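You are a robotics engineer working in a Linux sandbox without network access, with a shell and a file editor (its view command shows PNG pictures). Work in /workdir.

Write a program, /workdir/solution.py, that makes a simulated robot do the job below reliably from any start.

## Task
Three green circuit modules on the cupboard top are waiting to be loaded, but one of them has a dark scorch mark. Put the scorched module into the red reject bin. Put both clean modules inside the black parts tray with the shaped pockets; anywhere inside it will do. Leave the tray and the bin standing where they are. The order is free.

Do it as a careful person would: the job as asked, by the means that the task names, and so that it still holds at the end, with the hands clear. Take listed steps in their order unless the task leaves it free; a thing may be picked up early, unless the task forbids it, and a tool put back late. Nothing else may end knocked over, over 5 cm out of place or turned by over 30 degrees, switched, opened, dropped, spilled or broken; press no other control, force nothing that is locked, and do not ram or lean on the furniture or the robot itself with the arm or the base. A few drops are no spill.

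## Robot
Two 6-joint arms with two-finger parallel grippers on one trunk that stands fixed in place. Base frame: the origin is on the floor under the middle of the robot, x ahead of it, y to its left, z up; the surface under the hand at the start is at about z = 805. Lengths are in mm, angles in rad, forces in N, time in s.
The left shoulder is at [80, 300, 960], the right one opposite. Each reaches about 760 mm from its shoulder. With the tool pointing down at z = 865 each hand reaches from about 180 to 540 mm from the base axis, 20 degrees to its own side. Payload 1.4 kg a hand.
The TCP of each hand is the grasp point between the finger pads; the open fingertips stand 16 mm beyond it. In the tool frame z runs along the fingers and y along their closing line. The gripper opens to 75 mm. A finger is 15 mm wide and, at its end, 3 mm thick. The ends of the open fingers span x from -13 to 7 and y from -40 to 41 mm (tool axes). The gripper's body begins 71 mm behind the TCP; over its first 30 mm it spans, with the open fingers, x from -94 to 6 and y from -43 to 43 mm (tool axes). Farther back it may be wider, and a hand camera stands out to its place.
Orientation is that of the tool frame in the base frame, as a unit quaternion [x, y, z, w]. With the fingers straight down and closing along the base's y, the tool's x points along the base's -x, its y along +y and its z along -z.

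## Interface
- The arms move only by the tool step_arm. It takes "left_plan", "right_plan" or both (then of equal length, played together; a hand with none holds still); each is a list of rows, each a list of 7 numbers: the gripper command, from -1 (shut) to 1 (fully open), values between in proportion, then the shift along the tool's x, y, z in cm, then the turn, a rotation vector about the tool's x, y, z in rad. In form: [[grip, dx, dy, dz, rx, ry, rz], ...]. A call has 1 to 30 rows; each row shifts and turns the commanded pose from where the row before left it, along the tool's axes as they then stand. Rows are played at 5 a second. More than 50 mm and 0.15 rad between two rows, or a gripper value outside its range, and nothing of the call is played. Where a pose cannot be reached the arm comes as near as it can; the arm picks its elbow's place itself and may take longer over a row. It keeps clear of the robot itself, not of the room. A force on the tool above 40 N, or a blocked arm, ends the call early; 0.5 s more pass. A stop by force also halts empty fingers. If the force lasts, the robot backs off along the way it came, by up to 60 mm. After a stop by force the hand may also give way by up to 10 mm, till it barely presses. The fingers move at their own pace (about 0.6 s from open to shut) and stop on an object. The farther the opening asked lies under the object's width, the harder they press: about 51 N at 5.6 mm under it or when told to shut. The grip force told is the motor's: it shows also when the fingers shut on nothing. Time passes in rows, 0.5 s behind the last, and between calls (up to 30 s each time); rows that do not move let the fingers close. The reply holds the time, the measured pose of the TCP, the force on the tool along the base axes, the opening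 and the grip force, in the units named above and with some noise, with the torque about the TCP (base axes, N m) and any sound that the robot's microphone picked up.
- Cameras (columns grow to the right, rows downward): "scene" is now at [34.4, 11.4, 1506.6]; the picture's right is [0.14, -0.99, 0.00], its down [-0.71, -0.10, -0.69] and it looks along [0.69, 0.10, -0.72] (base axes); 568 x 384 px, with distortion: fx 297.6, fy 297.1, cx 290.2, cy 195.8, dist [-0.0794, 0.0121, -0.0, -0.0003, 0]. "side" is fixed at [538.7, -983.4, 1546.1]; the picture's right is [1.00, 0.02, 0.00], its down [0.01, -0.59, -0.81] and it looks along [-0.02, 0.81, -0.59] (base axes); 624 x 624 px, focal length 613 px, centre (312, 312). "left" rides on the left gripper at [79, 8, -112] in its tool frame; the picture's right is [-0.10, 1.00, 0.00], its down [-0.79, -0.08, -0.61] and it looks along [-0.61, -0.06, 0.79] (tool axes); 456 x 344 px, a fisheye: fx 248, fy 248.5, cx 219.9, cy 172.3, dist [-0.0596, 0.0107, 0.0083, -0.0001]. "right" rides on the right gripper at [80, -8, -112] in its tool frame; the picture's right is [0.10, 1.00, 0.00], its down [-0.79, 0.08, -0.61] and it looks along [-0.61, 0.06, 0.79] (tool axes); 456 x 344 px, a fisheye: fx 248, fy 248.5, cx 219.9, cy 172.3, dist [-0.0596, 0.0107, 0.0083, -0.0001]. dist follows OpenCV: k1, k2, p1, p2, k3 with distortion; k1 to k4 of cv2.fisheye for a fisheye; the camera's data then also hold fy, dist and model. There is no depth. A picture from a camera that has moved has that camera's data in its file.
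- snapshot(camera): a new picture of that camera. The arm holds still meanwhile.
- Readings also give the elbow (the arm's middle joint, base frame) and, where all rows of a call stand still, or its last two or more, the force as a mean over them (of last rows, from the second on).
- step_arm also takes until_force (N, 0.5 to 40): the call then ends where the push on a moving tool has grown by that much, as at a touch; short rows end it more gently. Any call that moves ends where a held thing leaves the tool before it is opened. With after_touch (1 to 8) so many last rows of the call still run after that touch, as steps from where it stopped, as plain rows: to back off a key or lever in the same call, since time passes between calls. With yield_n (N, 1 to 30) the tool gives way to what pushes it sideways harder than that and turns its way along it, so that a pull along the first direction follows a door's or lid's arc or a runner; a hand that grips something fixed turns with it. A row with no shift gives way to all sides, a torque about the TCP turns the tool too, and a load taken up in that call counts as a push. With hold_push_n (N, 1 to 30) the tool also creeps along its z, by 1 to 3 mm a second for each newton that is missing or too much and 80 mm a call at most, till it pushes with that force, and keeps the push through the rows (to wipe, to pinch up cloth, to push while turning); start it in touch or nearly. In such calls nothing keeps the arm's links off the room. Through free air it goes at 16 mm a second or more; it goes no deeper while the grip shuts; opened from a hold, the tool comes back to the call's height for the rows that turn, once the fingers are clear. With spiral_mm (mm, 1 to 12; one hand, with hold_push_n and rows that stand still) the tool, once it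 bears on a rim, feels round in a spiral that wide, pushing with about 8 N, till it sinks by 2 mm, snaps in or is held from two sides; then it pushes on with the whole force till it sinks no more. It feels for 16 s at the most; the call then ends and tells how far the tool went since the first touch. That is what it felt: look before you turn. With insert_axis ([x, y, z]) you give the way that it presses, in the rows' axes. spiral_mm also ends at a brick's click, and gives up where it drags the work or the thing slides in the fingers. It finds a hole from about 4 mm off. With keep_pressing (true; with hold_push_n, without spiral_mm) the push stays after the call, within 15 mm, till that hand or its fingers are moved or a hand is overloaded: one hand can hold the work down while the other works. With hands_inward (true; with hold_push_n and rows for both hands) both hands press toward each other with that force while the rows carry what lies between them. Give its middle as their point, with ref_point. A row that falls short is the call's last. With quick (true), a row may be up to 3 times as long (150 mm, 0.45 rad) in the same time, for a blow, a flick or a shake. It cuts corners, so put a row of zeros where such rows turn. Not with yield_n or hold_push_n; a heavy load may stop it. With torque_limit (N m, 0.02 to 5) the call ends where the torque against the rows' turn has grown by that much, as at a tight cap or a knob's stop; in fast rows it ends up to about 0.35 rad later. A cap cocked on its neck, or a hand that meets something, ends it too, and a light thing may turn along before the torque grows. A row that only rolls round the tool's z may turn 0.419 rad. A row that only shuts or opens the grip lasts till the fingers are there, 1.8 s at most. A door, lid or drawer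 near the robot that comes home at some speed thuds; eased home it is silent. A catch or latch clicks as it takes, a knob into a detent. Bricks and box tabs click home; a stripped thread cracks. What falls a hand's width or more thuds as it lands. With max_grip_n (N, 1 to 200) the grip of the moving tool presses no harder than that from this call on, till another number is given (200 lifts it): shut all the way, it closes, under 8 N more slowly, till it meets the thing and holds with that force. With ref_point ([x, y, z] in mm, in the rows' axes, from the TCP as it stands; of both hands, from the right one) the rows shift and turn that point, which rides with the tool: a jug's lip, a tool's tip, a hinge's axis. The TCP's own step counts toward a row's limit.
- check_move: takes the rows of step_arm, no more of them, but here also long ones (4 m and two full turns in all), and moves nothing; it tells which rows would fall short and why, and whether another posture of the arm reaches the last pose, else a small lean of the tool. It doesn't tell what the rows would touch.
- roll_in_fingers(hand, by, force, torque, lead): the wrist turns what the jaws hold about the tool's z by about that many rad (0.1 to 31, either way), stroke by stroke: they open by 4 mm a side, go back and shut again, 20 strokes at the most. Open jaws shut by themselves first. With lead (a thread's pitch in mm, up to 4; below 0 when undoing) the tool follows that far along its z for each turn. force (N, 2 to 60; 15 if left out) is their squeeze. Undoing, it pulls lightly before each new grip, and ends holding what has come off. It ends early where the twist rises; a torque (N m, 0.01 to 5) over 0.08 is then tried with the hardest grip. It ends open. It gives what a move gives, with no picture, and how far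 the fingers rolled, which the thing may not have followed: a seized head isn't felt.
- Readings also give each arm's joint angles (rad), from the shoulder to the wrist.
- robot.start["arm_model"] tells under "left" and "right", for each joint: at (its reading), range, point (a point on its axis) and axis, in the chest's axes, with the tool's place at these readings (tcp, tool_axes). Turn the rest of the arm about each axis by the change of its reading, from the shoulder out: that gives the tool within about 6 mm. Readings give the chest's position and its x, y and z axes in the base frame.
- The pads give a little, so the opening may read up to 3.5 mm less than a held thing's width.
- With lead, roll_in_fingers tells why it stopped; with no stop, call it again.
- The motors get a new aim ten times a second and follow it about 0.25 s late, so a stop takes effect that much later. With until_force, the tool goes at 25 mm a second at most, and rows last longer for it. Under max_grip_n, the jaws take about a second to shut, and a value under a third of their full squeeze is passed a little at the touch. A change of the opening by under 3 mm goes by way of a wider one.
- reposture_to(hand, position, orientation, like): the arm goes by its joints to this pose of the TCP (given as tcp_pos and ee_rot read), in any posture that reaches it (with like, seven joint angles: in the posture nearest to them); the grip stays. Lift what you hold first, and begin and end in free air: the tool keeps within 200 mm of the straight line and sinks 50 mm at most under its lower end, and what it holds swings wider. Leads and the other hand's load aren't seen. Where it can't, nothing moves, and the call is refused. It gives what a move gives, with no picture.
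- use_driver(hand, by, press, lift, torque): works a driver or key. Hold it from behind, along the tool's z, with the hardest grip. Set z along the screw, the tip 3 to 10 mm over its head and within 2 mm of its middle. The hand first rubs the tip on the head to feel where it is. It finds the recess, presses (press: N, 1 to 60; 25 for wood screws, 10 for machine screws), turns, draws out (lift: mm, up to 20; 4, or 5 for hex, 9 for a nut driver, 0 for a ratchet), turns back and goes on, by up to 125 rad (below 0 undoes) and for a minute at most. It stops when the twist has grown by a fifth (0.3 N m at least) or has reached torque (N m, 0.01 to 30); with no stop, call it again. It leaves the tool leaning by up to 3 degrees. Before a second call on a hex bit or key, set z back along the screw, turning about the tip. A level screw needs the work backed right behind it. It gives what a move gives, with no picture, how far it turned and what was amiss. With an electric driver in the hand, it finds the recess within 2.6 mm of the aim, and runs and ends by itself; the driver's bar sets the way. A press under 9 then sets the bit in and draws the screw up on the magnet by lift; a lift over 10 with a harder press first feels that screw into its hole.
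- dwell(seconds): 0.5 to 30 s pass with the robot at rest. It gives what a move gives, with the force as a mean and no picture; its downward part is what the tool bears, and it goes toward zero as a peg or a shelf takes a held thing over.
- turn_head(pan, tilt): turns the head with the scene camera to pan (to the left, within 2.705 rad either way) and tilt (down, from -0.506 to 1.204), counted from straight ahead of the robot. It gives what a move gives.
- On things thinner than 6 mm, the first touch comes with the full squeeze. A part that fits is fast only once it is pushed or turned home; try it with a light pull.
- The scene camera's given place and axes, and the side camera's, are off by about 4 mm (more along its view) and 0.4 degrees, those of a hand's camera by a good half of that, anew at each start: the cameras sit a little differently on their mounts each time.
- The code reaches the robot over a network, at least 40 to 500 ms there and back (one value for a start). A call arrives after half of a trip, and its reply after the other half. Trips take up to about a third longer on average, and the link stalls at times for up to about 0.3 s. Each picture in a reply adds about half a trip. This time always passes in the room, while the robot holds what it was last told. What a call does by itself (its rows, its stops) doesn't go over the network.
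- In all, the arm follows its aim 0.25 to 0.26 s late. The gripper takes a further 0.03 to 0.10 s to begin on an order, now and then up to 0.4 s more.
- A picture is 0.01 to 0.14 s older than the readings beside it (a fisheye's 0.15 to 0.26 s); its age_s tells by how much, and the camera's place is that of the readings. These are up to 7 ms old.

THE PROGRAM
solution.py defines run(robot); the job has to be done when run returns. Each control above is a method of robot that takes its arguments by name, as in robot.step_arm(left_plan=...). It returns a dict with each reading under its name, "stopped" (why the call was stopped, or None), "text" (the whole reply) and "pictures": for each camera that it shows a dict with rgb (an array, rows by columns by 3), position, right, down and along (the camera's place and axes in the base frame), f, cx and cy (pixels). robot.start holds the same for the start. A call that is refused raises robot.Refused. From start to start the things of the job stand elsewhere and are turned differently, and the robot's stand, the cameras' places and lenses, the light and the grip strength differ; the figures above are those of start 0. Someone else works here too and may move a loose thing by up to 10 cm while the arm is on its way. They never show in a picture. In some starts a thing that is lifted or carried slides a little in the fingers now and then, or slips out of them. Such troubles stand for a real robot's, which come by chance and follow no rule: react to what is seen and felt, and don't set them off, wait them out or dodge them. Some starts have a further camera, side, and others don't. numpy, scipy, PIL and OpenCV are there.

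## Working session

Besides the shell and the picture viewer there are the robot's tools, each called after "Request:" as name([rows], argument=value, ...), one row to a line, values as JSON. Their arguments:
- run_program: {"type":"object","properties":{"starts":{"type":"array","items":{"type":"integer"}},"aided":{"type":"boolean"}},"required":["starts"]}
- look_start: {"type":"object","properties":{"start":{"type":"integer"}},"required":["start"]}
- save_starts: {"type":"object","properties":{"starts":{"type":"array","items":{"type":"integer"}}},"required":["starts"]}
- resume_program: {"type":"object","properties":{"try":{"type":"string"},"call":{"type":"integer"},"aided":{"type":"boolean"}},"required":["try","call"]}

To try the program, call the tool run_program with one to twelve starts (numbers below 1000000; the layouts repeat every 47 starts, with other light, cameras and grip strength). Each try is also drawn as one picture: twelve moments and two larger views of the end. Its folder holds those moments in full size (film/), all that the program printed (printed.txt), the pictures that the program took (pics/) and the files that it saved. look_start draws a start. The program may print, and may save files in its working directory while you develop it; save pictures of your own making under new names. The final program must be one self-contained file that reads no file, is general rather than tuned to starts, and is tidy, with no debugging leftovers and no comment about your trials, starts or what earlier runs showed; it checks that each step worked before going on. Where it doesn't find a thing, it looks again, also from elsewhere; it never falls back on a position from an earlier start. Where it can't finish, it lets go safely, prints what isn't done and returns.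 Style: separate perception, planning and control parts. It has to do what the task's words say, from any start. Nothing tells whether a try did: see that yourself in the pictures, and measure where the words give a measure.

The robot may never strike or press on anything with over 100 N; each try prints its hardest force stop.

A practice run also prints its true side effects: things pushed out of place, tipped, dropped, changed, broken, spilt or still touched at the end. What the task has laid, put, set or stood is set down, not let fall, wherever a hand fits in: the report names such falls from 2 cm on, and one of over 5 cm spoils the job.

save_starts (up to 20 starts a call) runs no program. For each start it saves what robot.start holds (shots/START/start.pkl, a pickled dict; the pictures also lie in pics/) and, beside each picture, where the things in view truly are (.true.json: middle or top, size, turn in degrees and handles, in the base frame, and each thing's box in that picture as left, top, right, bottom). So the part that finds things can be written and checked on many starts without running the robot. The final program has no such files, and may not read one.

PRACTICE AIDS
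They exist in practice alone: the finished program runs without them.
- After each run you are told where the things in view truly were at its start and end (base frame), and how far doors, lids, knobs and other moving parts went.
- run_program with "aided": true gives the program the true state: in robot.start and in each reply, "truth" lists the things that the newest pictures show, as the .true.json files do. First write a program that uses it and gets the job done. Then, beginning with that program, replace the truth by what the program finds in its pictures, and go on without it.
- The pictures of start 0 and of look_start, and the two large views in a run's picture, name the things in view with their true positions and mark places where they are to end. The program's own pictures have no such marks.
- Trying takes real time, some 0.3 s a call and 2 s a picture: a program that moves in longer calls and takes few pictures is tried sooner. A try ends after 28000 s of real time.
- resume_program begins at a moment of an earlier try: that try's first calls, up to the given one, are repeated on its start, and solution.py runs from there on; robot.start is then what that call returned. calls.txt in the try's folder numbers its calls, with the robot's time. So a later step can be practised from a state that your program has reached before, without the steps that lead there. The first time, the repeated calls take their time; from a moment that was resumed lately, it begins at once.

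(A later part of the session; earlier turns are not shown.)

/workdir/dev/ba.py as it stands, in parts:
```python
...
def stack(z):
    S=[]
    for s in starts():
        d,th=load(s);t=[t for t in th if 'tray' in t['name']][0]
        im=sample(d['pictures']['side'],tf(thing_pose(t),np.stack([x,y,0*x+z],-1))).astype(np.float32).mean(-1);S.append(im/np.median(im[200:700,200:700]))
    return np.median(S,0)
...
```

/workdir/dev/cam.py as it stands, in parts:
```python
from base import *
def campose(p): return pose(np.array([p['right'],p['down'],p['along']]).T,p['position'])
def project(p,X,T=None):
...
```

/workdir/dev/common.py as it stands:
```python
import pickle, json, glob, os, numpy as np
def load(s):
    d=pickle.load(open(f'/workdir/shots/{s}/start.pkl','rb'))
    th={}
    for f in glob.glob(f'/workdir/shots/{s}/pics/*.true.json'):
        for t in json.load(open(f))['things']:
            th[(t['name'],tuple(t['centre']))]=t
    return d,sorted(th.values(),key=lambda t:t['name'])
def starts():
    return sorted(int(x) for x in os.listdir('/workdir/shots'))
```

View /workdir/view/m.png

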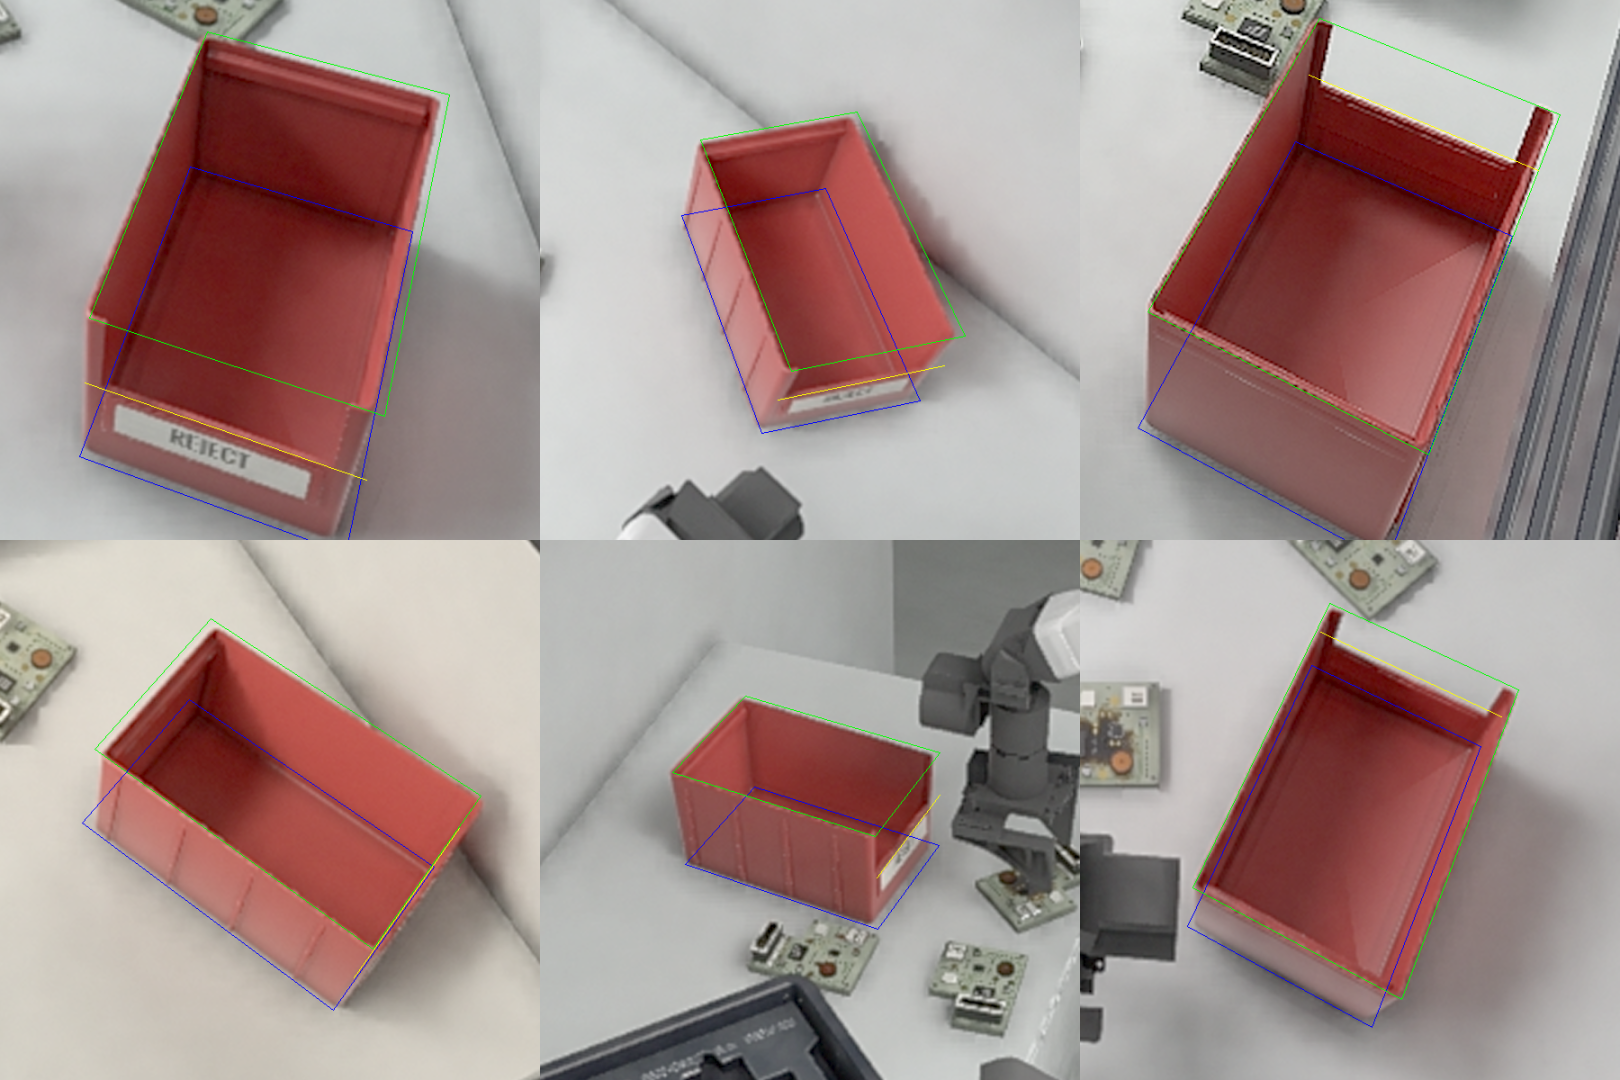

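```bash
mkdir -p /workdir/src; cd /workdir/src; cat > a_head.py <<'E'
"""Sort three circuit modules: the scorched one into the red bin, the clean ones into the tray.

Lengths are in mm and angles in rad. A pose is a 4x4 matrix, in the base frame unless
stated otherwise. The parts of the file: geometry, shapes, perception, planning, control
and the job itself.
"""
from dataclasses import dataclass
from itertools import product

import cv2
import numpy as np
from scipy.optimize import minimize
from scipy.spatial.transform import Rotation

# ======================================================================================
# Geometry
# ======================================================================================


def pose(rotation, position):
    """Pose, or stack of poses, from rotation matrices and positions."""
    rotation, position = np.asarray(rotation, float), np.asarray(position, float)
    out = np.zeros(np.broadcast_shapes(rotation.shape[:-2], position.shape[:-1]) + (4, 4))
    out[..., :3, :3], out[..., :3, 3], out[..., 3, 3] = rotation, position, 1
    return out


def about(axis, angle):
    """Rotation matrices about the axis 'x', 'y' or 'z'."""
    i = "xyz".index(axis)
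    j, k = (i + 1) % 3, (i + 2) % 3
    out = np.zeros(np.shape(angle) + (3, 3))
    out[..., i, i] = 1
    out[..., j, j] = out[..., k, k] = np.cos(angle)
    out[..., k, j], out[..., j, k] = np.sin(angle), -np.sin(angle)
    return out


def from_vector(vector):
    return Rotation.from_rotvec(vector).as_matrix()


def to_vector(rotation):
    return Rotation.from_matrix(rotation).as_rotvec()


def inverse(frame):
    return np.linalg.inv(frame)


def apply(frame, points):
    """Points given in a frame (or in each of a stack of frames), seen from outside it."""
    origin = frame[:3, 3] if frame.ndim == 2 else frame[..., None, :3, 3]
    return np.asarray(points, float) @ np.swapaxes(frame[..., :3, :3], -1, -2) + origin


def shifted(frame, shift):
    return pose(frame[..., :3, :3], frame[..., :3, 3] + np.asarray(shift, float))


def raised(frame, height):
    return shifted(frame, np.multiply.outer(height, [0, 0, 1]))


def standing(x, y, z, yaw):
    """Level pose."""
    return pose(about("z", yaw), np.stack(np.broadcast_arrays(x, y, z), -1))


def yaw_of(frame):
    return np.arctan2(frame[..., 1, 0] - frame[..., 0, 1], frame[..., 0, 0] + frame[..., 1, 1])


def gap(a, b):
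    """Distance and angle between two poses."""
    step = inverse(a) @ b
    return np.linalg.norm(step[:3, 3]), np.linalg.norm(to_vector(step[:3, :3]))


def line(a, b, step=25.0, turn=0.1):
    """Evenly spaced poses on the straight way from a (left out) to b."""
    distance, angle = gap(a, b)
    count = int(max(1, np.ceil(distance / step), np.ceil(angle / turn)))
    share = np.arange(1, count + 1)[:, None] / count
    spin = from_vector(share * to_vector(b[:3, :3] @ a[:3, :3].T))
    return pose(spin @ a[:3, :3], a[:3, 3] + share * (b[:3, 3] - a[:3, 3]))


def rectangle(x0, x1, y0, y1):
    return np.array([(x0, y0), (x1, y0), (x1, y1), (x0, y1)], float)


def disc(x, y, radius):
    angle = np.linspace(0, 2 * np.pi, 12, endpoint=False)
    return np.stack([x + radius * np.cos(angle), y + radius * np.sin(angle)], -1)


def prism(outline, *heights):
    """Corners of an outline repeated at each of the heights."""
    return np.array([(x, y, z) for z in heights for x, y in outline], float)


def box_corners(box):
    return prism(rectangle(*box[:4]), *box[4:])


E
cat > b_shapes.py <<'E'
# ======================================================================================
# Shapes. Each thing's frame lies in the middle of its foot; a box is x0, x1, y0, y1, z0, z1.
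# ======================================================================================

TABLE_Z = 805.0

# A module is an L-shaped board, too wide for the gripper except at the tab with the connector.
BOARD_TOP = 10.0
BOARD, TAB = (-43, 43, -56, 18, 0, BOARD_TOP), (-43, 11, 18, 56, 0, BOARD_TOP)
CONNECTOR = (-39.5, 7.8, 36.3, 52.7, BOARD_TOP, 29.7)
MODULE_BOXES = (BOARD, TAB, CONNECTOR)

GREEN, EDGE, TABLE_COLOUR = (150, 163, 135), (80, 90, 72), (185, 187, 190)
BLACK, GREY, WHITE = (35, 35, 36), (85, 87, 92), (232, 232, 228)
COPPER, GOLD, SINGED, CHARRED = (145, 72, 30), (130, 105, 45), (100, 82, 55), (50, 46, 45)

# Outline, foot height, top height, top colour, side colour; in the order of drawing.
SCORCH_MARK = (
    [(disc(x, y, r), 10, 10, SINGED, SINGED)
     for x, y, r in ((-12, -19, 19), (-14, 1, 16), (1, 7, 11), (11, -14, 11))]
    + [(disc(x, y, r), 10, 10, CHARRED, CHARRED)
       for x, y, r in ((-11, -17, 15), (-12, -1, 13), (5, -14, 8))])
COMPONENTS = (
    [(disc(x, y, 2.7), 10, 10, GREY, GREY) for x, y in ((-39, -52), (39, -52), (39, 13), (6, 31))]
    + [(disc(x, y, 4), 10, 10, GOLD, GOLD) for x, y in ((-35.3, -10.8), (26.7, -19.7))]
    + [(rectangle(-3, 6, -26.7, -17.7), 10, 11, BLACK, BLACK),
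       (rectangle(-23, -0.5, 4.5, 20.3), 10, 13, BLACK, BLACK),
       (rectangle(-19, -5, 10, 17), 13, 13, GREY, GREY),
       (rectangle(19.6, 33.6, -3.8, 8.3), 10, 14, WHITE, GREEN),
       (rectangle(18.2, 38.2, -46.8, -24.8), 10, 14.5, GREY, GREY),
       (rectangle(20.4, 36.0, -45.0, -26.6), 14.5, 14.5, WHITE, WHITE),
       (rectangle(22.5, 34.0, -43.0, -33.5), 14.5, 14.5, (150, 150, 148), WHITE),
       (disc(-26.2, -26.2, 10), 10, 14.5, BLACK, BLACK),
       (disc(-26.2, -26.2, 7.6), 15, 15, COPPER, COPPER)]
    + [(disc(x, y, 4.3), 10, 16, GREY, BLACK) for x, y in ((-32, 22.5), (-33, 2.3), (8, -43.5))]
    + [(rectangle(-40, 8.3, 32.5, 36.3), 10, 11, (200, 200, 198), GREY),
       (rectangle(*CONNECTOR[:4]), *CONNECTOR[4:], WHITE, BLACK),
       (rectangle(-37.2, 5.5, 38.4, 50.6), 29.7, 29.7, (25, 24, 20), BLACK)])
# Bare board inside the scorch mark, and bare board away from it.
MARK_SPOTS = prism([(-13, 0), (-8, -9), (-13, -8), (-3, -11), (5, -13), (-20, 0)], BOARD_TOP)
PLAIN_SPOTS = prism([(25, -9), (34, -9), (20, 13), (-20, -52), (-5, -52), (12, -36)], BOARD_TOP)

BIN_FLOOR, BIN_RIM = 4.0, 125.0
BIN_WALLS = ((-73, -69, -116, 116, 0, BIN_RIM), (69, 73, -116, 116, 0, BIN_RIM),
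             (-73, 73, 107, 116, 0, BIN_RIM), (-73, 73, -116, -110, 0, 69),
             (-73, -62, -116, -110, 0, BIN_RIM), (62, 73, -116, -110, 0, BIN_RIM))
BIN_BOTTOM = (-73, 73, -116, 116, 0, BIN_FLOOR)
BIN_INSIDE = np.array([69.0, 108.0])

TRAY_DECK, TRAY_RIM = 68.0, 84.0
TRAY_BODY = (-200, 200, -190, 190, 0, TRAY_DECK)
TRAY_WALLS = ((-210, -188, -200, 200, 0, TRAY_RIM), (188, 210, -200, 200, 0, TRAY_RIM),
              (-210, 210, -200, -178, 0, TRAY_RIM), (-210, 210, 178, 200, 0, TRAY_RIM))
TRAY_INSIDE = np.array([188.0, 178.0])
TRAY_OUTLINE = np.concatenate([disc(x, y, 22) for x, y in rectangle(-188, 188, -178, 178)])

# Cuts through a finger in the tool frame: z, least x, greatest x, thickness.
FINGER_CUTS = ((16, -7, 7, 3), (2, -15, 7, 4), (-12, -23, 7, 6), (-26, -33, 7, 10),
               (-40, -47, 7, 16), (-54, -68, 7, 22), (-68, -92, 7, 24))


def finger_outline(opening, side):
    return np.array([(x, side * (opening / 2 + y), z) for z, x0, x1, thickness in FINGER_CUTS
                     for x in (x0, x1) for y in (0, thickness)])


E
cat > c_perception.py <<'E'
# ======================================================================================
# Perception
# ======================================================================================


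def fill(image, points, colour):
    """Paint the convex hull of points given in (fractional) pixels."""
    hull = cv2.convexHull(np.round(np.clip(points, -4000, 4000) * 16).astype(np.int32))
    cv2.fillConvexPoly(image, hull, colour, cv2.LINE_8, 4)


def blur(image, sigma):
    return cv2.GaussianBlur(image, (0, 0), max(sigma, 0.3))


class View:
    """A picture with its camera, and a mask of the pixels that the robot does not hide."""

    def __init__(self, picture):
        self.rgb = np.asarray(picture["rgb"], np.float32)
        axes = np.array([picture["right"], picture["down"], picture["along"]], float).T
        self.pose = pose(axes, picture["position"])
        self.focal = np.array([picture["f"], picture.get("fy", picture["f"])], float)
        self.centre = np.array([picture["cx"], picture["cy"]], float) - 0.5
        self.dist = np.array(picture.get("dist", np.zeros(5)), float)
        self.fisheye = picture.get("model") == "fisheye"
        self.free = np.ones(self.rgb.shape[:2], np.uint8)
        if self.fisheye:
            row, column = np.indices(self.free.shape)
            radius = np.hypot(column - self.centre[0], row - self.centre[1])
            self.free[radius > 0.97 * self.focal[0]] = 0

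    def project(self, points):
        x, y, z = np.moveaxis((points - self.pose[:3, 3]) @ self.pose[:3, :3], -1, 0)
        radius = np.hypot(x, y) + 1e-9
        if self.fisheye:
            angle = np.minimum(np.arctan2(radius, z), 1.7)
            bent = angle * np.polyval([*self.dist[::-1], 1], angle ** 2)
        else:
            slope = np.minimum(radius / np.maximum(z, 1), 3)
            bent = slope * np.polyval([*self.dist[[4, 1, 0]], 1], slope ** 2)
        return np.stack([x, y], -1) * (bent / radius)[..., None] * self.focal + self.centre

    def hide(self, solids, border):
        """Mask out convex solids (given by their corners) with a border in pixels."""
        for corners in solids:
            fill(self.free, self.project(corners), 0)
        self.free = cv2.erode(self.free, np.ones((2 * border + 1,) * 2, np.uint8))

    def sample(self, points):
        """Colour at a 2-D array of points in space, and whether each is in free sight."""
        where = self.project(points).astype(np.float32)
        colour = cv2.remap(self.rgb, where, None, cv2.INTER_LINEAR,
                           borderMode=cv2.BORDER_REPLICATE)
        return colour, cv2.remap(self.free, where, None, cv2.INTER_NEAREST) > 0

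    def eye_in(self, frame):
        return apply(inverse(frame), self.pose[:3, 3])

    def pixel_size_at(self, frame):
        return np.linalg.norm(self.eye_in(frame)) / self.focal[0]


@dataclass
class Module:
    pose: np.ndarray
    match: float      # correlation of the picture with the drawn module
    seen: float       # share of the module in free sight
    shade: float      # brightness where a scorch mark would be, relative to the bare board

    @property
    def scorched(self):
        return self.shade < 0.65


def board_grid(half, cell):
    """Square grid of points in the plane of the board's top, in the module's frame."""
    ticks = np.arange(-int(half / cell), int(half / cell) + 1) * cell
    x, y = np.meshgrid(ticks, ticks)
    return np.stack([x, y, np.full(x.shape, BOARD_TOP)], -1)


def draw_module(eye, scorched, grid, yaw=0.0):
    """The module as seen from the eye, cast onto a board grid: colour, height and cover."""
    fine = 3
    scale, size = fine / (grid[0, 1, 0] - grid[0, 0, 0]), fine * len(grid)
    canvas = np.empty((size, size, 4), np.uint8)
    canvas[:] = (*TABLE_COLOUR, 0)
    turn = about("z", yaw)

    def paint(outline, foot, top, colour):
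        points = prism(outline, foot, top) @ turn.T
        cast = eye + (points - eye) * ((eye[2] - BOARD_TOP) / (eye[2] - points[:, 2:]))
        fill(canvas, cast[:, :2] * scale + (size - 1) / 2, (*colour, 4 * (foot + top)))

    for foot, colour in ((0, EDGE), (BOARD_TOP, GREEN)):
        for box in (BOARD, TAB):
            paint(rectangle(*box[:4]), foot, BOARD_TOP, colour)
    for outline, foot, top, colour, side in (SCORCH_MARK if scorched else []) + COMPONENTS:
        if top > foot:
            paint(outline, foot, top, side)
        paint(outline, top, top, colour)
    small = cv2.resize(canvas, grid.shape[:2], interpolation=cv2.INTER_AREA).astype(np.float32)
    cover = small[..., 3] > 0
    return small[..., :3].copy(), np.where(cover, small[..., 3] / 8, BOARD_TOP / 2), cover


def widened(mask, cells):
    kernel = np.ones((2 * abs(int(cells)) + 1,) * 2, np.uint8)
    return (cv2.dilate if cells > 0 else cv2.erode)(mask.astype(np.uint8), kernel) > 0


def search_module(view, spot, radius, cell=3.0):
    """Best level pose of a module within the radius of a spot, trying all turns."""
    frame = pose(np.eye(3), spot)
    image, free = view.sample(apply(frame, board_grid(90 + radius, cell / 2)))
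    image, free = blur(image, 1.6)[::2, ::2].mean(-1), free[::2, ::2].astype(np.float32)
    image = (image - image.mean()) * free
    grid, best = board_grid(90, cell), (-np.inf, frame)

    def slide(a, b):
        return cv2.matchTemplate(a, b, cv2.TM_CCORR)

    for yaw, scorched in product(np.radians(np.arange(0, 360, 10)), (False, True)):
        colour, _, cover = draw_module(view.eye_in(frame), scorched, grid, yaw)
        mask = widened(cover, 2).astype(np.float32)
        drawn = (blur(colour, 0.9).mean(-1) - 128) * mask
        count = np.maximum(slide(free, mask), 1)
        sum_image, sum_drawn = slide(image, mask), slide(free, drawn)
        spread_image = slide(image ** 2, mask) - sum_image ** 2 / count
        spread_drawn = slide(free, drawn ** 2) - sum_drawn ** 2 / count
        score = (slide(image, drawn) - sum_image * sum_drawn / count) / np.sqrt(
            np.maximum(spread_image, 50 * count) * np.maximum(spread_drawn, 50 * count))
        score *= np.minimum(count / mask.sum() / 0.6, 1)
        _, top, _, at = cv2.minMaxLoc(score)
        if top > best[0]:
            x, y = spot[:2] + (np.array(at) - (len(score) - 1) / 2) * cell
            best = (top, standing(x, y, spot[2], yaw))
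    return best[1]


def shade_of(view, frame):
    """Brightness at the place of the scorch mark relative to the bare board."""
    colour, free = view.sample(apply(frame, np.stack([MARK_SPOTS, PLAIN_SPOTS])))
    mark, plain = (np.median(c[f] if f.any() else c) for c, f in zip(colour[..., 1], free))
    return float(mark / max(plain, 1))


def align_module(view, start, slack, on_table=True, blurs=(4, 4, 4, 2, 2, 2, 1, 1, 1, 1)):
    """Refine a module's pose till its drawing lies on the picture.

    slack: how far the pose may be expected to lie from the start, along and about its axes.
    """
    pixel = view.pixel_size_at(start)
    cell = float(np.clip(0.7 * pixel, 0.9, 1.6))
    grid, frame = board_grid(95, cell), start
    for sigma in blurs:
        eye = view.eye_in(frame)
        module = Module(frame, 0.0, 0.0, shade_of(view, frame))
        if eye[2] < CONNECTOR[5] + 5:
            return module
        drawn, height, cover = draw_module(eye, module.scorched, grid)
        image, free = view.sample(apply(frame, grid))
        used = widened(cover, (4 if on_table else -1.5 * sigma) / cell)
        used &= widened(free, -1.5 * sigma / cell)
        if used.sum() < 0.12 * cover.sum():
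            return module
        drawn = blur(drawn, np.hypot(sigma, 0.6 * pixel) / cell)
        image = blur(image, sigma / cell)[used]
        model = drawn[used]
        weight = np.ones(len(model))
        for _ in range(3):
            a, b = (v - np.average(v, 0, weight) for v in (image, model))
            gain = np.sqrt(weight @ b ** 2 / (weight @ a ** 2 + 1e-6))
            error = a * gain - b
            weight = 1 / (1 + (error ** 2).mean(1) / 18 ** 2)

        depth = ((eye[2] - height[used]) / (eye[2] - BOARD_TOP))[:, None]
        ray = grid[used] - eye
        slope_y, slope_x = (g[used] / cell / depth for g in np.gradient(drawn, axis=(0, 1)))
        slope_z = -(slope_x * ray[:, :1] + slope_y * ray[:, 1:2]) / ray[:, 2:]
        slope = np.stack([slope_x, slope_y, slope_z], -1)
        lever = (eye + ray * depth)[:, None]
        jacobian = -np.concatenate([slope, np.cross(lever, slope)], -1).reshape(-1, 6)
        trust = np.repeat(weight, 3) * (cell / np.hypot(sigma, pixel)) ** 2 / 80 ** 2
        moved = inverse(start) @ frame
        stiffness = 1 / np.asarray(slack, float) ** 2
        pull = stiffness * np.r_[moved[:3, 3], to_vector(moved[:3, :3])]
        step = np.linalg.solve((jacobian.T * trust) @ jacobian + np.diag(stiffness),
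                               (jacobian.T * trust) @ error.ravel() - pull)
        frame = frame @ pose(from_vector(step[3:]), step[:3])
    a, b = image - image.mean(0), model - model.mean(0)
    match = (a * b).sum() / np.sqrt((a ** 2).sum() * (b ** 2).sum() + 1e-6)
    return Module(frame, float(match), float(free[cover].mean()), shade_of(view, frame))


LEVEL_SLACK = (30, 30, 0.1, 0.001, 0.001, 0.4)
HAND_SLACK = (30, 30, 8, 0.06, 0.06, 0.4)
GOOD_MATCH = 0.7


def green_spots(view, height, count, cell=4.0):
    """The places at a height that look most like a circuit board, the likeliest first."""
    x, y = np.meshgrid(np.arange(180, 980, cell), np.arange(-800, 800, cell))
    image, free = view.sample(np.stack([x, y, np.full(x.shape, height + BOARD_TOP)], -1))
    red, green, blue = np.moveaxis(image / np.median(image[free], 0), -1, 0)
    tint = ((green - blue - np.maximum(red - green, 0) / 2).clip(0) * free).astype(np.float32)
    score = blur(tint, 18 / cell) - blur(tint, 60 / cell)
    spots = []
    for _ in range(count):
        at = np.unravel_index(score.argmax(), score.shape)
        if score[at] < 0.012:
            break
        spots.append(np.array([x[at], y[at], height]))
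        score[np.hypot(x - x[at], y - y[at]) < 70] = 0
    return spots


def find_modules(view):
    """The modules that lie face up on the cupboard top."""
    found = []
    for spot in green_spots(view, TABLE_Z, 6):
        module = align_module(view, search_module(view, spot, 42), LEVEL_SLACK)
        if module.match > GOOD_MATCH and module.seen > 0.6:
            found.append(module)
    found.sort(key=lambda module: -module.match)
    return [module for i, module in enumerate(found)
            if all(gap(module.pose, other.pose)[0] > 50 for other in found[:i])]


def fit_outline(view, likeness, solids, height, turns):
    """Level pose at which the solids best cover the pixels that look like the thing.

    likeness runs from -1 (unlike) to 1. Returns the pose and the overlap, from 0 to 1.
    """
    likeness = (likeness * view.free).astype(np.float32)
    corners = np.concatenate(solids)
    cell, size = 10.0, int(np.ptp(corners[:, :2], axis=0).mean() / 10)
    x, y = np.meshgrid(np.arange(290, 1050, cell), np.arange(-900, 900, cell))
    where = view.project(np.stack([x, y, np.full(x.shape, TABLE_Z + height)], -1))
    plan = cv2.remap(likeness, where.astype(np.float32), None, cv2.INTER_LINEAR)
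    inner, outer = (cv2.blur(plan, (n, n), borderType=cv2.BORDER_CONSTANT)
                    for n in (size, size + 14))
    at = np.unravel_index((inner - 0.6 * outer).argmax(), plan.shape)

    fine = 2
    large = cv2.resize(likeness, None, fx=fine, fy=fine, interpolation=cv2.INTER_LINEAR)

    def frame_of(values):
        return standing(values[0], values[1], TABLE_Z, values[2] / 100)

    def outline(values):
        mask = np.zeros(large.shape, np.uint8)
        for solid in solids:
            fill(mask, (view.project(apply(frame_of(values), solid)) + 0.5) * fine - 0.5, 1)
        return mask.view(bool)

    def descend(values, step, calls):
        simplex = np.vstack([values, values + step * np.eye(3)])
        return minimize(lambda v: -large[outline(v)].sum(), values, method="Nelder-Mead",
                        options={"initial_simplex": simplex, "maxfev": calls, "xatol": 0.2})

    rough = [descend(np.array([x[at], y[at], 100 * yaw]), 25, 70) for yaw in turns]
    rough.sort(key=lambda result: result.fun)
    best = min((descend(result.x, 6, 90) for result in rough[:3]), key=lambda r: r.fun).x
    inside = outline(best)
    around = widened(inside, 8 * fine) & ~inside
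    hits = (large[inside] > 0).sum()
    misses = (large[inside] < 0).sum() + (large[around] > 0).sum()
    return frame_of(best), hits / max(hits + misses, 0.6 * inside.sum(), 1)


def balanced(view):
    """The picture's colours relative to those of the cupboard top."""
    x, y = np.meshgrid(np.arange(400, 750, 10.0), np.arange(-450, 450, 10.0))
    colour, free = view.sample(np.stack([x, y, np.full(x.shape, TABLE_Z)], -1))
    return view.rgb / np.maximum(np.percentile(colour[free], 75, axis=0), 1)


def find_bin(view):
    red, green, blue = np.moveaxis(balanced(view), -1, 0)
    redness = (red - np.maximum(green, blue)) / (red + 0.1)
    solids = [box_corners(box) for box in (*BIN_WALLS, BIN_BOTTOM)]
    return fit_outline(view, np.clip((redness - 0.24) / 0.16, -1, 1), solids, BIN_RIM / 2,
                       np.radians(np.arange(0, 360, 30)))


def find_tray(view):
    darkness = np.clip((0.55 - balanced(view).max(-1)) / 0.15, -1, 1)
    solids = [box_corners(TRAY_BODY), prism(TRAY_OUTLINE, TRAY_DECK, TRAY_RIM)]
    return fit_outline(view, darkness, solids, TRAY_DECK, np.radians(np.arange(0, 180, 30)))


E
cd ../dev; cat > lib.py <<'E'
import glob
exec(''.join(open(f).read() for f in sorted(glob.glob('/workdir/src/*.py'))))
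np.set_printoptions(precision=2,suppress=True,linewidth=200)
from common import load,starts
def tpose(t): return standing(t['centre'][0],t['centre'][1],805,np.radians(t['yaw']))
def wrap(a,m=360): return (a+m/2)%m-m/2
E
cat > t1.py <<'E'
from lib import *
import time
for s in starts():
    d,th=load(s);v=View(d['pictures']['scene']);t0=time.time()
    o=f'{s:2d} n={len(green_spots(v,805,6))} '
    ms=find_modules(v);t1=time.time()
    for t in th:
        if 'module' not in t['name']:continue
        m=min(ms,key=lambda m:gap(m.pose,tpose(t))[0])
        if gap(m.pose,tpose(t))[0]>40:o+='| MISS '+' '*24;continue
        e=m.pose[:2,3]-t['centre'][:2]
        o+=f"| {e[0]:5.1f} {e[1]:5.1f} {wrap(np.degrees(yaw_of(m.pose))-t['yaw']):5.1f} m{m.match:.2f} s{m.shade:.2f} "
    for f,t,mod in((find_bin,th[3],360),(find_tray,th[2],90)):
        P,q=f(v);e=P[:2,3]-t['centre'][:2]
        o+=f"|| {e[0]:5.1f} {e[1]:5.1f} {wrap(np.degrees(yaw_of(P))-t['yaw'],mod):5.1f} q{q:.2f}"
    print(o,len(ms),f'{t1-t0:.1f} {time.time()-t1:.1f}')
E
python3 t1.py
```

```text
 0 n=6 |  -3.2   7.7  -0.5 m0.92 s0.99 |  -5.5   7.0   1.0 m0.92 s0.92 |  -3.3   9.7   0.6 m0.75 s0.30 ||  50.7  31.0  76.8 q0.56||  -4.9  18.5   0.7 q0.89 3 2.0 1.0
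 1 n=4 |   6.8  -0.1  -0.1 m0.90 s1.04 |   9.9  -0.6   0.3 m0.85 s1.03 |   6.8  -2.6   0.2 m0.80 s0.36 ||  70.5 -12.4 174.0 q0.78||  11.7  10.4   0.5 q0.91 3 1.4 1.0
 2 n=4 |   7.6  -0.5  -0.8 m0.89 s1.03 |   9.5  -1.1  -0.2 m0.91 s0.97 |   7.5  -1.8  -0.5 m0.93 s0.31 ||  15.2  -7.0  -0.5 q0.98||  12.0  -6.7   1.5 q0.86 3 1.4 1.0
 3 n=5 |  -2.9  -7.4  -1.2 m0.86 s1.05 |  -4.0  -8.2   0.1 m0.92 s1.01 |  -2.5  -8.3   0.1 m0.93 s0.29 ||  -0.6  -8.2   0.6 q0.97|| -17.1 -22.4   5.2 q0.73 3 1.7 1.0
 4 n=4 |   5.7  -6.3  -0.4 m0.90 s1.00 |   6.5  -6.9   0.1 m0.92 s0.88 |   5.0  -7.3  -0.3 m0.91 s0.27 ||  11.0 -10.6   0.2 q0.98||   2.6  -3.1   0.3 q0.91 3 1.4 1.0
 5 n=5 |  -0.4  -2.6  -0.2 m0.92 s0.93 |  -0.5  -0.5   1.1 m0.92 s0.93 |   1.1  -3.7   0.1 m0.93 s0.28 ||   6.8  -2.2   0.9 q0.96||  -8.4   3.6   0.5 q0.89 3 1.7 1.0
 6 n=5 |   5.6   4.1  -0.6 m0.85 s0.98 |  11.2   3.6  -0.2 m0.89 s0.96 |   6.6   0.8  -0.3 m0.94 s0.30 ||  16.7  -1.1  -1.1 q0.95||  10.3  -0.3   0.0 q0.76 3 1.7 0.9
 7 n=6 |  -4.4  -6.4   0.2 m0.91 s0.97 |  -5.9  -7.0  -0.3 m0.93 s0.99 |  -3.9  -6.9   0.4 m0.92 s0.28 ||  -1.7  -7.6   0.4 q0.98|| -15.7 -19.2   0.1 q0.76 3 2.0 1.0
 8 n=6 |   3.5   0.2   0.6 m0.91 s1.01 |   4.8   0.6   1.0 m0.92 s0.95 |   4.8  -2.1  -0.7 m0.93 s0.26 ||  11.0  -4.0  -0.4 q0.96||  -0.6  -6.8   2.0 q0.89 3 2.0 1.0
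 9 n=5 |  -3.2   4.0  -0.5 m0.91 s0.98 |  -3.5   4.6   0.6 m0.90 s0.97 |  -4.2   4.2  -0.1 m0.93 s0.28 ||  29.6  43.6  63.4 q0.73||  -2.2  -0.4  -1.5 q0.83 3 1.8 1.0
10 n=5 |  -6.7   1.0   0.5 m0.90 s1.03 |  -6.5   0.8  -0.4 m0.92 s0.98 |  -4.8  -0.2  -0.3 m0.93 s0.29 ||  14.5  16.1 -14.5 q0.77|| -13.3 -12.5   2.3 q0.84 3 1.8 1.1
11 n=4 |   8.6  -6.5  -0.0 m0.89 s0.99 |   9.8  -8.3  -0.1 m0.93 s0.98 |   8.0  -6.0  -0.5 m0.93 s0.30 ||  11.3 -10.2  -0.2 q0.96||   7.7  -9.2   0.9 q0.74 3 1.5 1.1
12 n=5 |   0.9  -4.1   0.7 m0.93 s1.05 |   1.1  -3.1   0.1 m0.92 s1.06 |   1.6  -4.5   0.3 m0.94 s0.30 ||   6.3  -4.0   0.7 q0.95||  -4.4  -9.8   0.1 q0.82 3 1.9 1.1
13 n=5 |   6.8   6.1  -0.9 m0.89 s1.06 |   7.9   5.1  -0.2 m0.90 s0.99 |   5.1   5.6  -0.6 m0.94 s0.31 ||   8.5   1.7  -1.6 q0.95||  11.2   5.7   0.1 q0.68 3 1.9 1.1
14 n=4 |   1.7  -0.1   1.1 m0.89 s1.02 |   2.4   0.3   0.3 m0.91 s0.97 |   2.3  -0.8  -0.4 m0.93 s0.30 ||   8.1  -1.1   0.1 q0.96||  -0.7  -8.5   1.0 q0.80 3 1.5 1.0
15 n=5 |   3.1  -2.2  -0.3 m0.89 s1.02 |   4.8  -4.2   0.4 m0.92 s0.88 |   2.4  -4.6   0.2 m0.88 s0.28 ||   8.7 -50.9 138.6 q0.53||   9.0   1.9   0.7 q0.92 3 1.8 1.0
16 n=6 |  -0.8  -1.5  -0.7 m0.91 s0.99 |   0.3  -3.7   0.3 m0.90 s0.88 |  -2.0  -1.6  -0.6 m0.90 s0.28 ||  34.0  37.2  45.6 q0.72||   6.1  -1.6  -0.2 q0.86 3 2.2 1.0
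17 n=5 |   3.8  -0.6   0.6 m0.91 s0.93 |   5.9  -0.8   0.4 m0.89 s0.96 |   4.2  -1.0  -0.2 m0.93 s0.27 ||   7.1  -5.3  -0.1 q0.92||   9.4   8.2   0.5 q0.92 3 1.8 1.1
18 n=4 |  -0.8  -1.0  -0.9 m0.88 s1.02 |  -1.8  -1.2   0.1 m0.86 s1.05 |  -0.7  -0.9  -0.5 m0.90 s0.29 ||   0.9  -2.0  -0.4 q0.93||   7.7  -2.4  -0.1 q0.94 3 1.5 1.1
19 n=4 |  -4.6  -5.4  -0.4 m0.91 s0.94 |  -6.3  -4.4   0.7 m0.91 s0.97 |  -3.1  -4.3   0.2 m0.89 s0.31 ||  -0.4  -4.2   4.9 q0.77||  -0.5   1.0   0.2 q0.88 3 1.5 1.1
20 n=5 |  -1.8   3.2  -0.9 m0.90 s1.00 |  -4.0   2.8   0.1 m0.91 s0.92 |  -3.4   5.9  -1.1 m0.92 s0.30 ||  -2.9   2.8   0.5 q0.93|| -11.4  11.6  -0.8 q0.92 3 1.9 1.1
21 n=4 |  -4.2  -1.9  -0.1 m0.89 s1.03 |  -4.2  -1.8  -0.3 m0.86 s0.99 |  -3.8  -1.7  -0.0 m0.93 s0.31 ||  -0.7  -2.6  -1.0 q0.95||  -0.2   0.8  -0.9 q0.93 3 1.6 1.1
22 n=4 |  -2.9   4.7  -0.6 m0.89 s0.94 |  -4.0   3.3  -0.5 m0.89 s1.04 |  -4.0   4.7  -0.5 m0.91 s0.30 ||  -2.3   2.0  -0.9 q0.94||   2.7   5.1  -0.9 q0.92 3 1.4 1.0
23 n=4 |  -0.5   0.4  -0.0 m0.91 s0.98 |  -1.8   0.1  -0.2 m0.92 s1.02 |  -0.9   0.5  -0.1 m0.89 s0.32 ||   2.9   0.7  -0.7 q0.95||   2.5  -0.1   1.6 q0.91 3 1.4 1.0
24 n=4 |  -4.3  -0.8  -0.5 m0.90 s0.97 |  -5.4  -1.1   0.5 m0.90 s0.98 |  -6.2   0.3  -0.7 m0.90 s0.31 ||  98.8  28.0 -61.3 q0.53||  -1.5   7.8  -0.6 q0.91 3 1.4 1.0
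25 n=5 |  -6.6  -5.0  -0.7 m0.93 s0.99 |  -7.7  -5.9   0.3 m0.89 s1.00 |  -6.5  -5.0  -0.7 m0.93 s0.29 ||  -4.9  -6.5  -0.4 q0.95||   3.6  -5.5  -0.9 q0.94 3 1.8 1.1
26 n=4 |  -5.2   4.7  -0.9 m0.91 s1.00 |  -7.0   5.3   0.5 m0.88 s0.99 |  -6.9   5.6   0.2 m0.74 s0.27 || 102.9  58.2 112.6 q0.48||   4.9   4.7   0.1 q0.96 3 1.4 1.0
27 n=4 |   1.4  -4.1  -0.2 m0.90 s1.06 |   3.1  -4.6  -0.7 m0.92 s1.01 |  -0.2  -5.5  -1.4 m0.87 s0.29 ||  15.6   4.5 177.5 q0.81||   6.3  -1.0   0.5 q0.94 3 1.4 1.0
28 n=5 |   1.7  -0.0  -0.4 m0.91 s0.97 |   3.7   0.3   0.1 m0.92 s0.97 |   1.6  -2.3  -0.5 m0.80 s0.28 ||  65.0  57.0   3.6 q0.32||   7.3   8.5   0.3 q0.92 3 1.7 1.0
29 n=4 |  -1.3  -0.1   0.4 m0.88 s1.00 |  -1.6   0.5   0.6 m0.88 s1.03 |  -0.9  -0.5  -0.1 m0.94 s0.30 ||  10.8  16.5 -13.1 q0.72||  -9.0  -7.0   2.1 q0.91 3 1.4 0.9
30 n=4 |  -6.1   3.4   0.3 m0.89 s1.03 |  -7.1   3.2  -0.2 m0.90 s1.07 |  -6.2   2.8   0.4 m0.91 s0.32 ||  -4.6   2.8  -0.5 q0.94||  -8.8  -4.3   3.7 q0.91 3 1.3 1.0
31 n=5 |   4.4  -6.6   0.0 m0.93 s0.99 |   5.8  -8.0   0.1 m0.93 s0.99 |   3.6  -7.1  -0.8 m0.93 s0.30 ||   9.8 -12.5  -0.3 q0.94||   4.2  -6.1  -0.6 q0.94 3 1.7 1.0
32 n=5 |   2.0   6.5  -0.7 m0.87 s1.01 |   4.6   5.7  -0.6 m0.84 s1.06 |   0.5   2.9  -0.3 m0.94 s0.30 ||   6.4   2.6   0.6 q0.96||   7.1   7.9   1.6 q0.71 3 1.7 1.0
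33 n=4 |   1.7  -7.5  -0.8 m0.88 s1.06 |   0.6  -9.7   0.5 m0.90 s1.00 |   1.3  -8.6  -0.1 m0.74 s0.51 ||  62.8  -1.1  95.1 q0.82||  -1.4  -8.8  -0.3 q0.91 3 1.4 1.0
```

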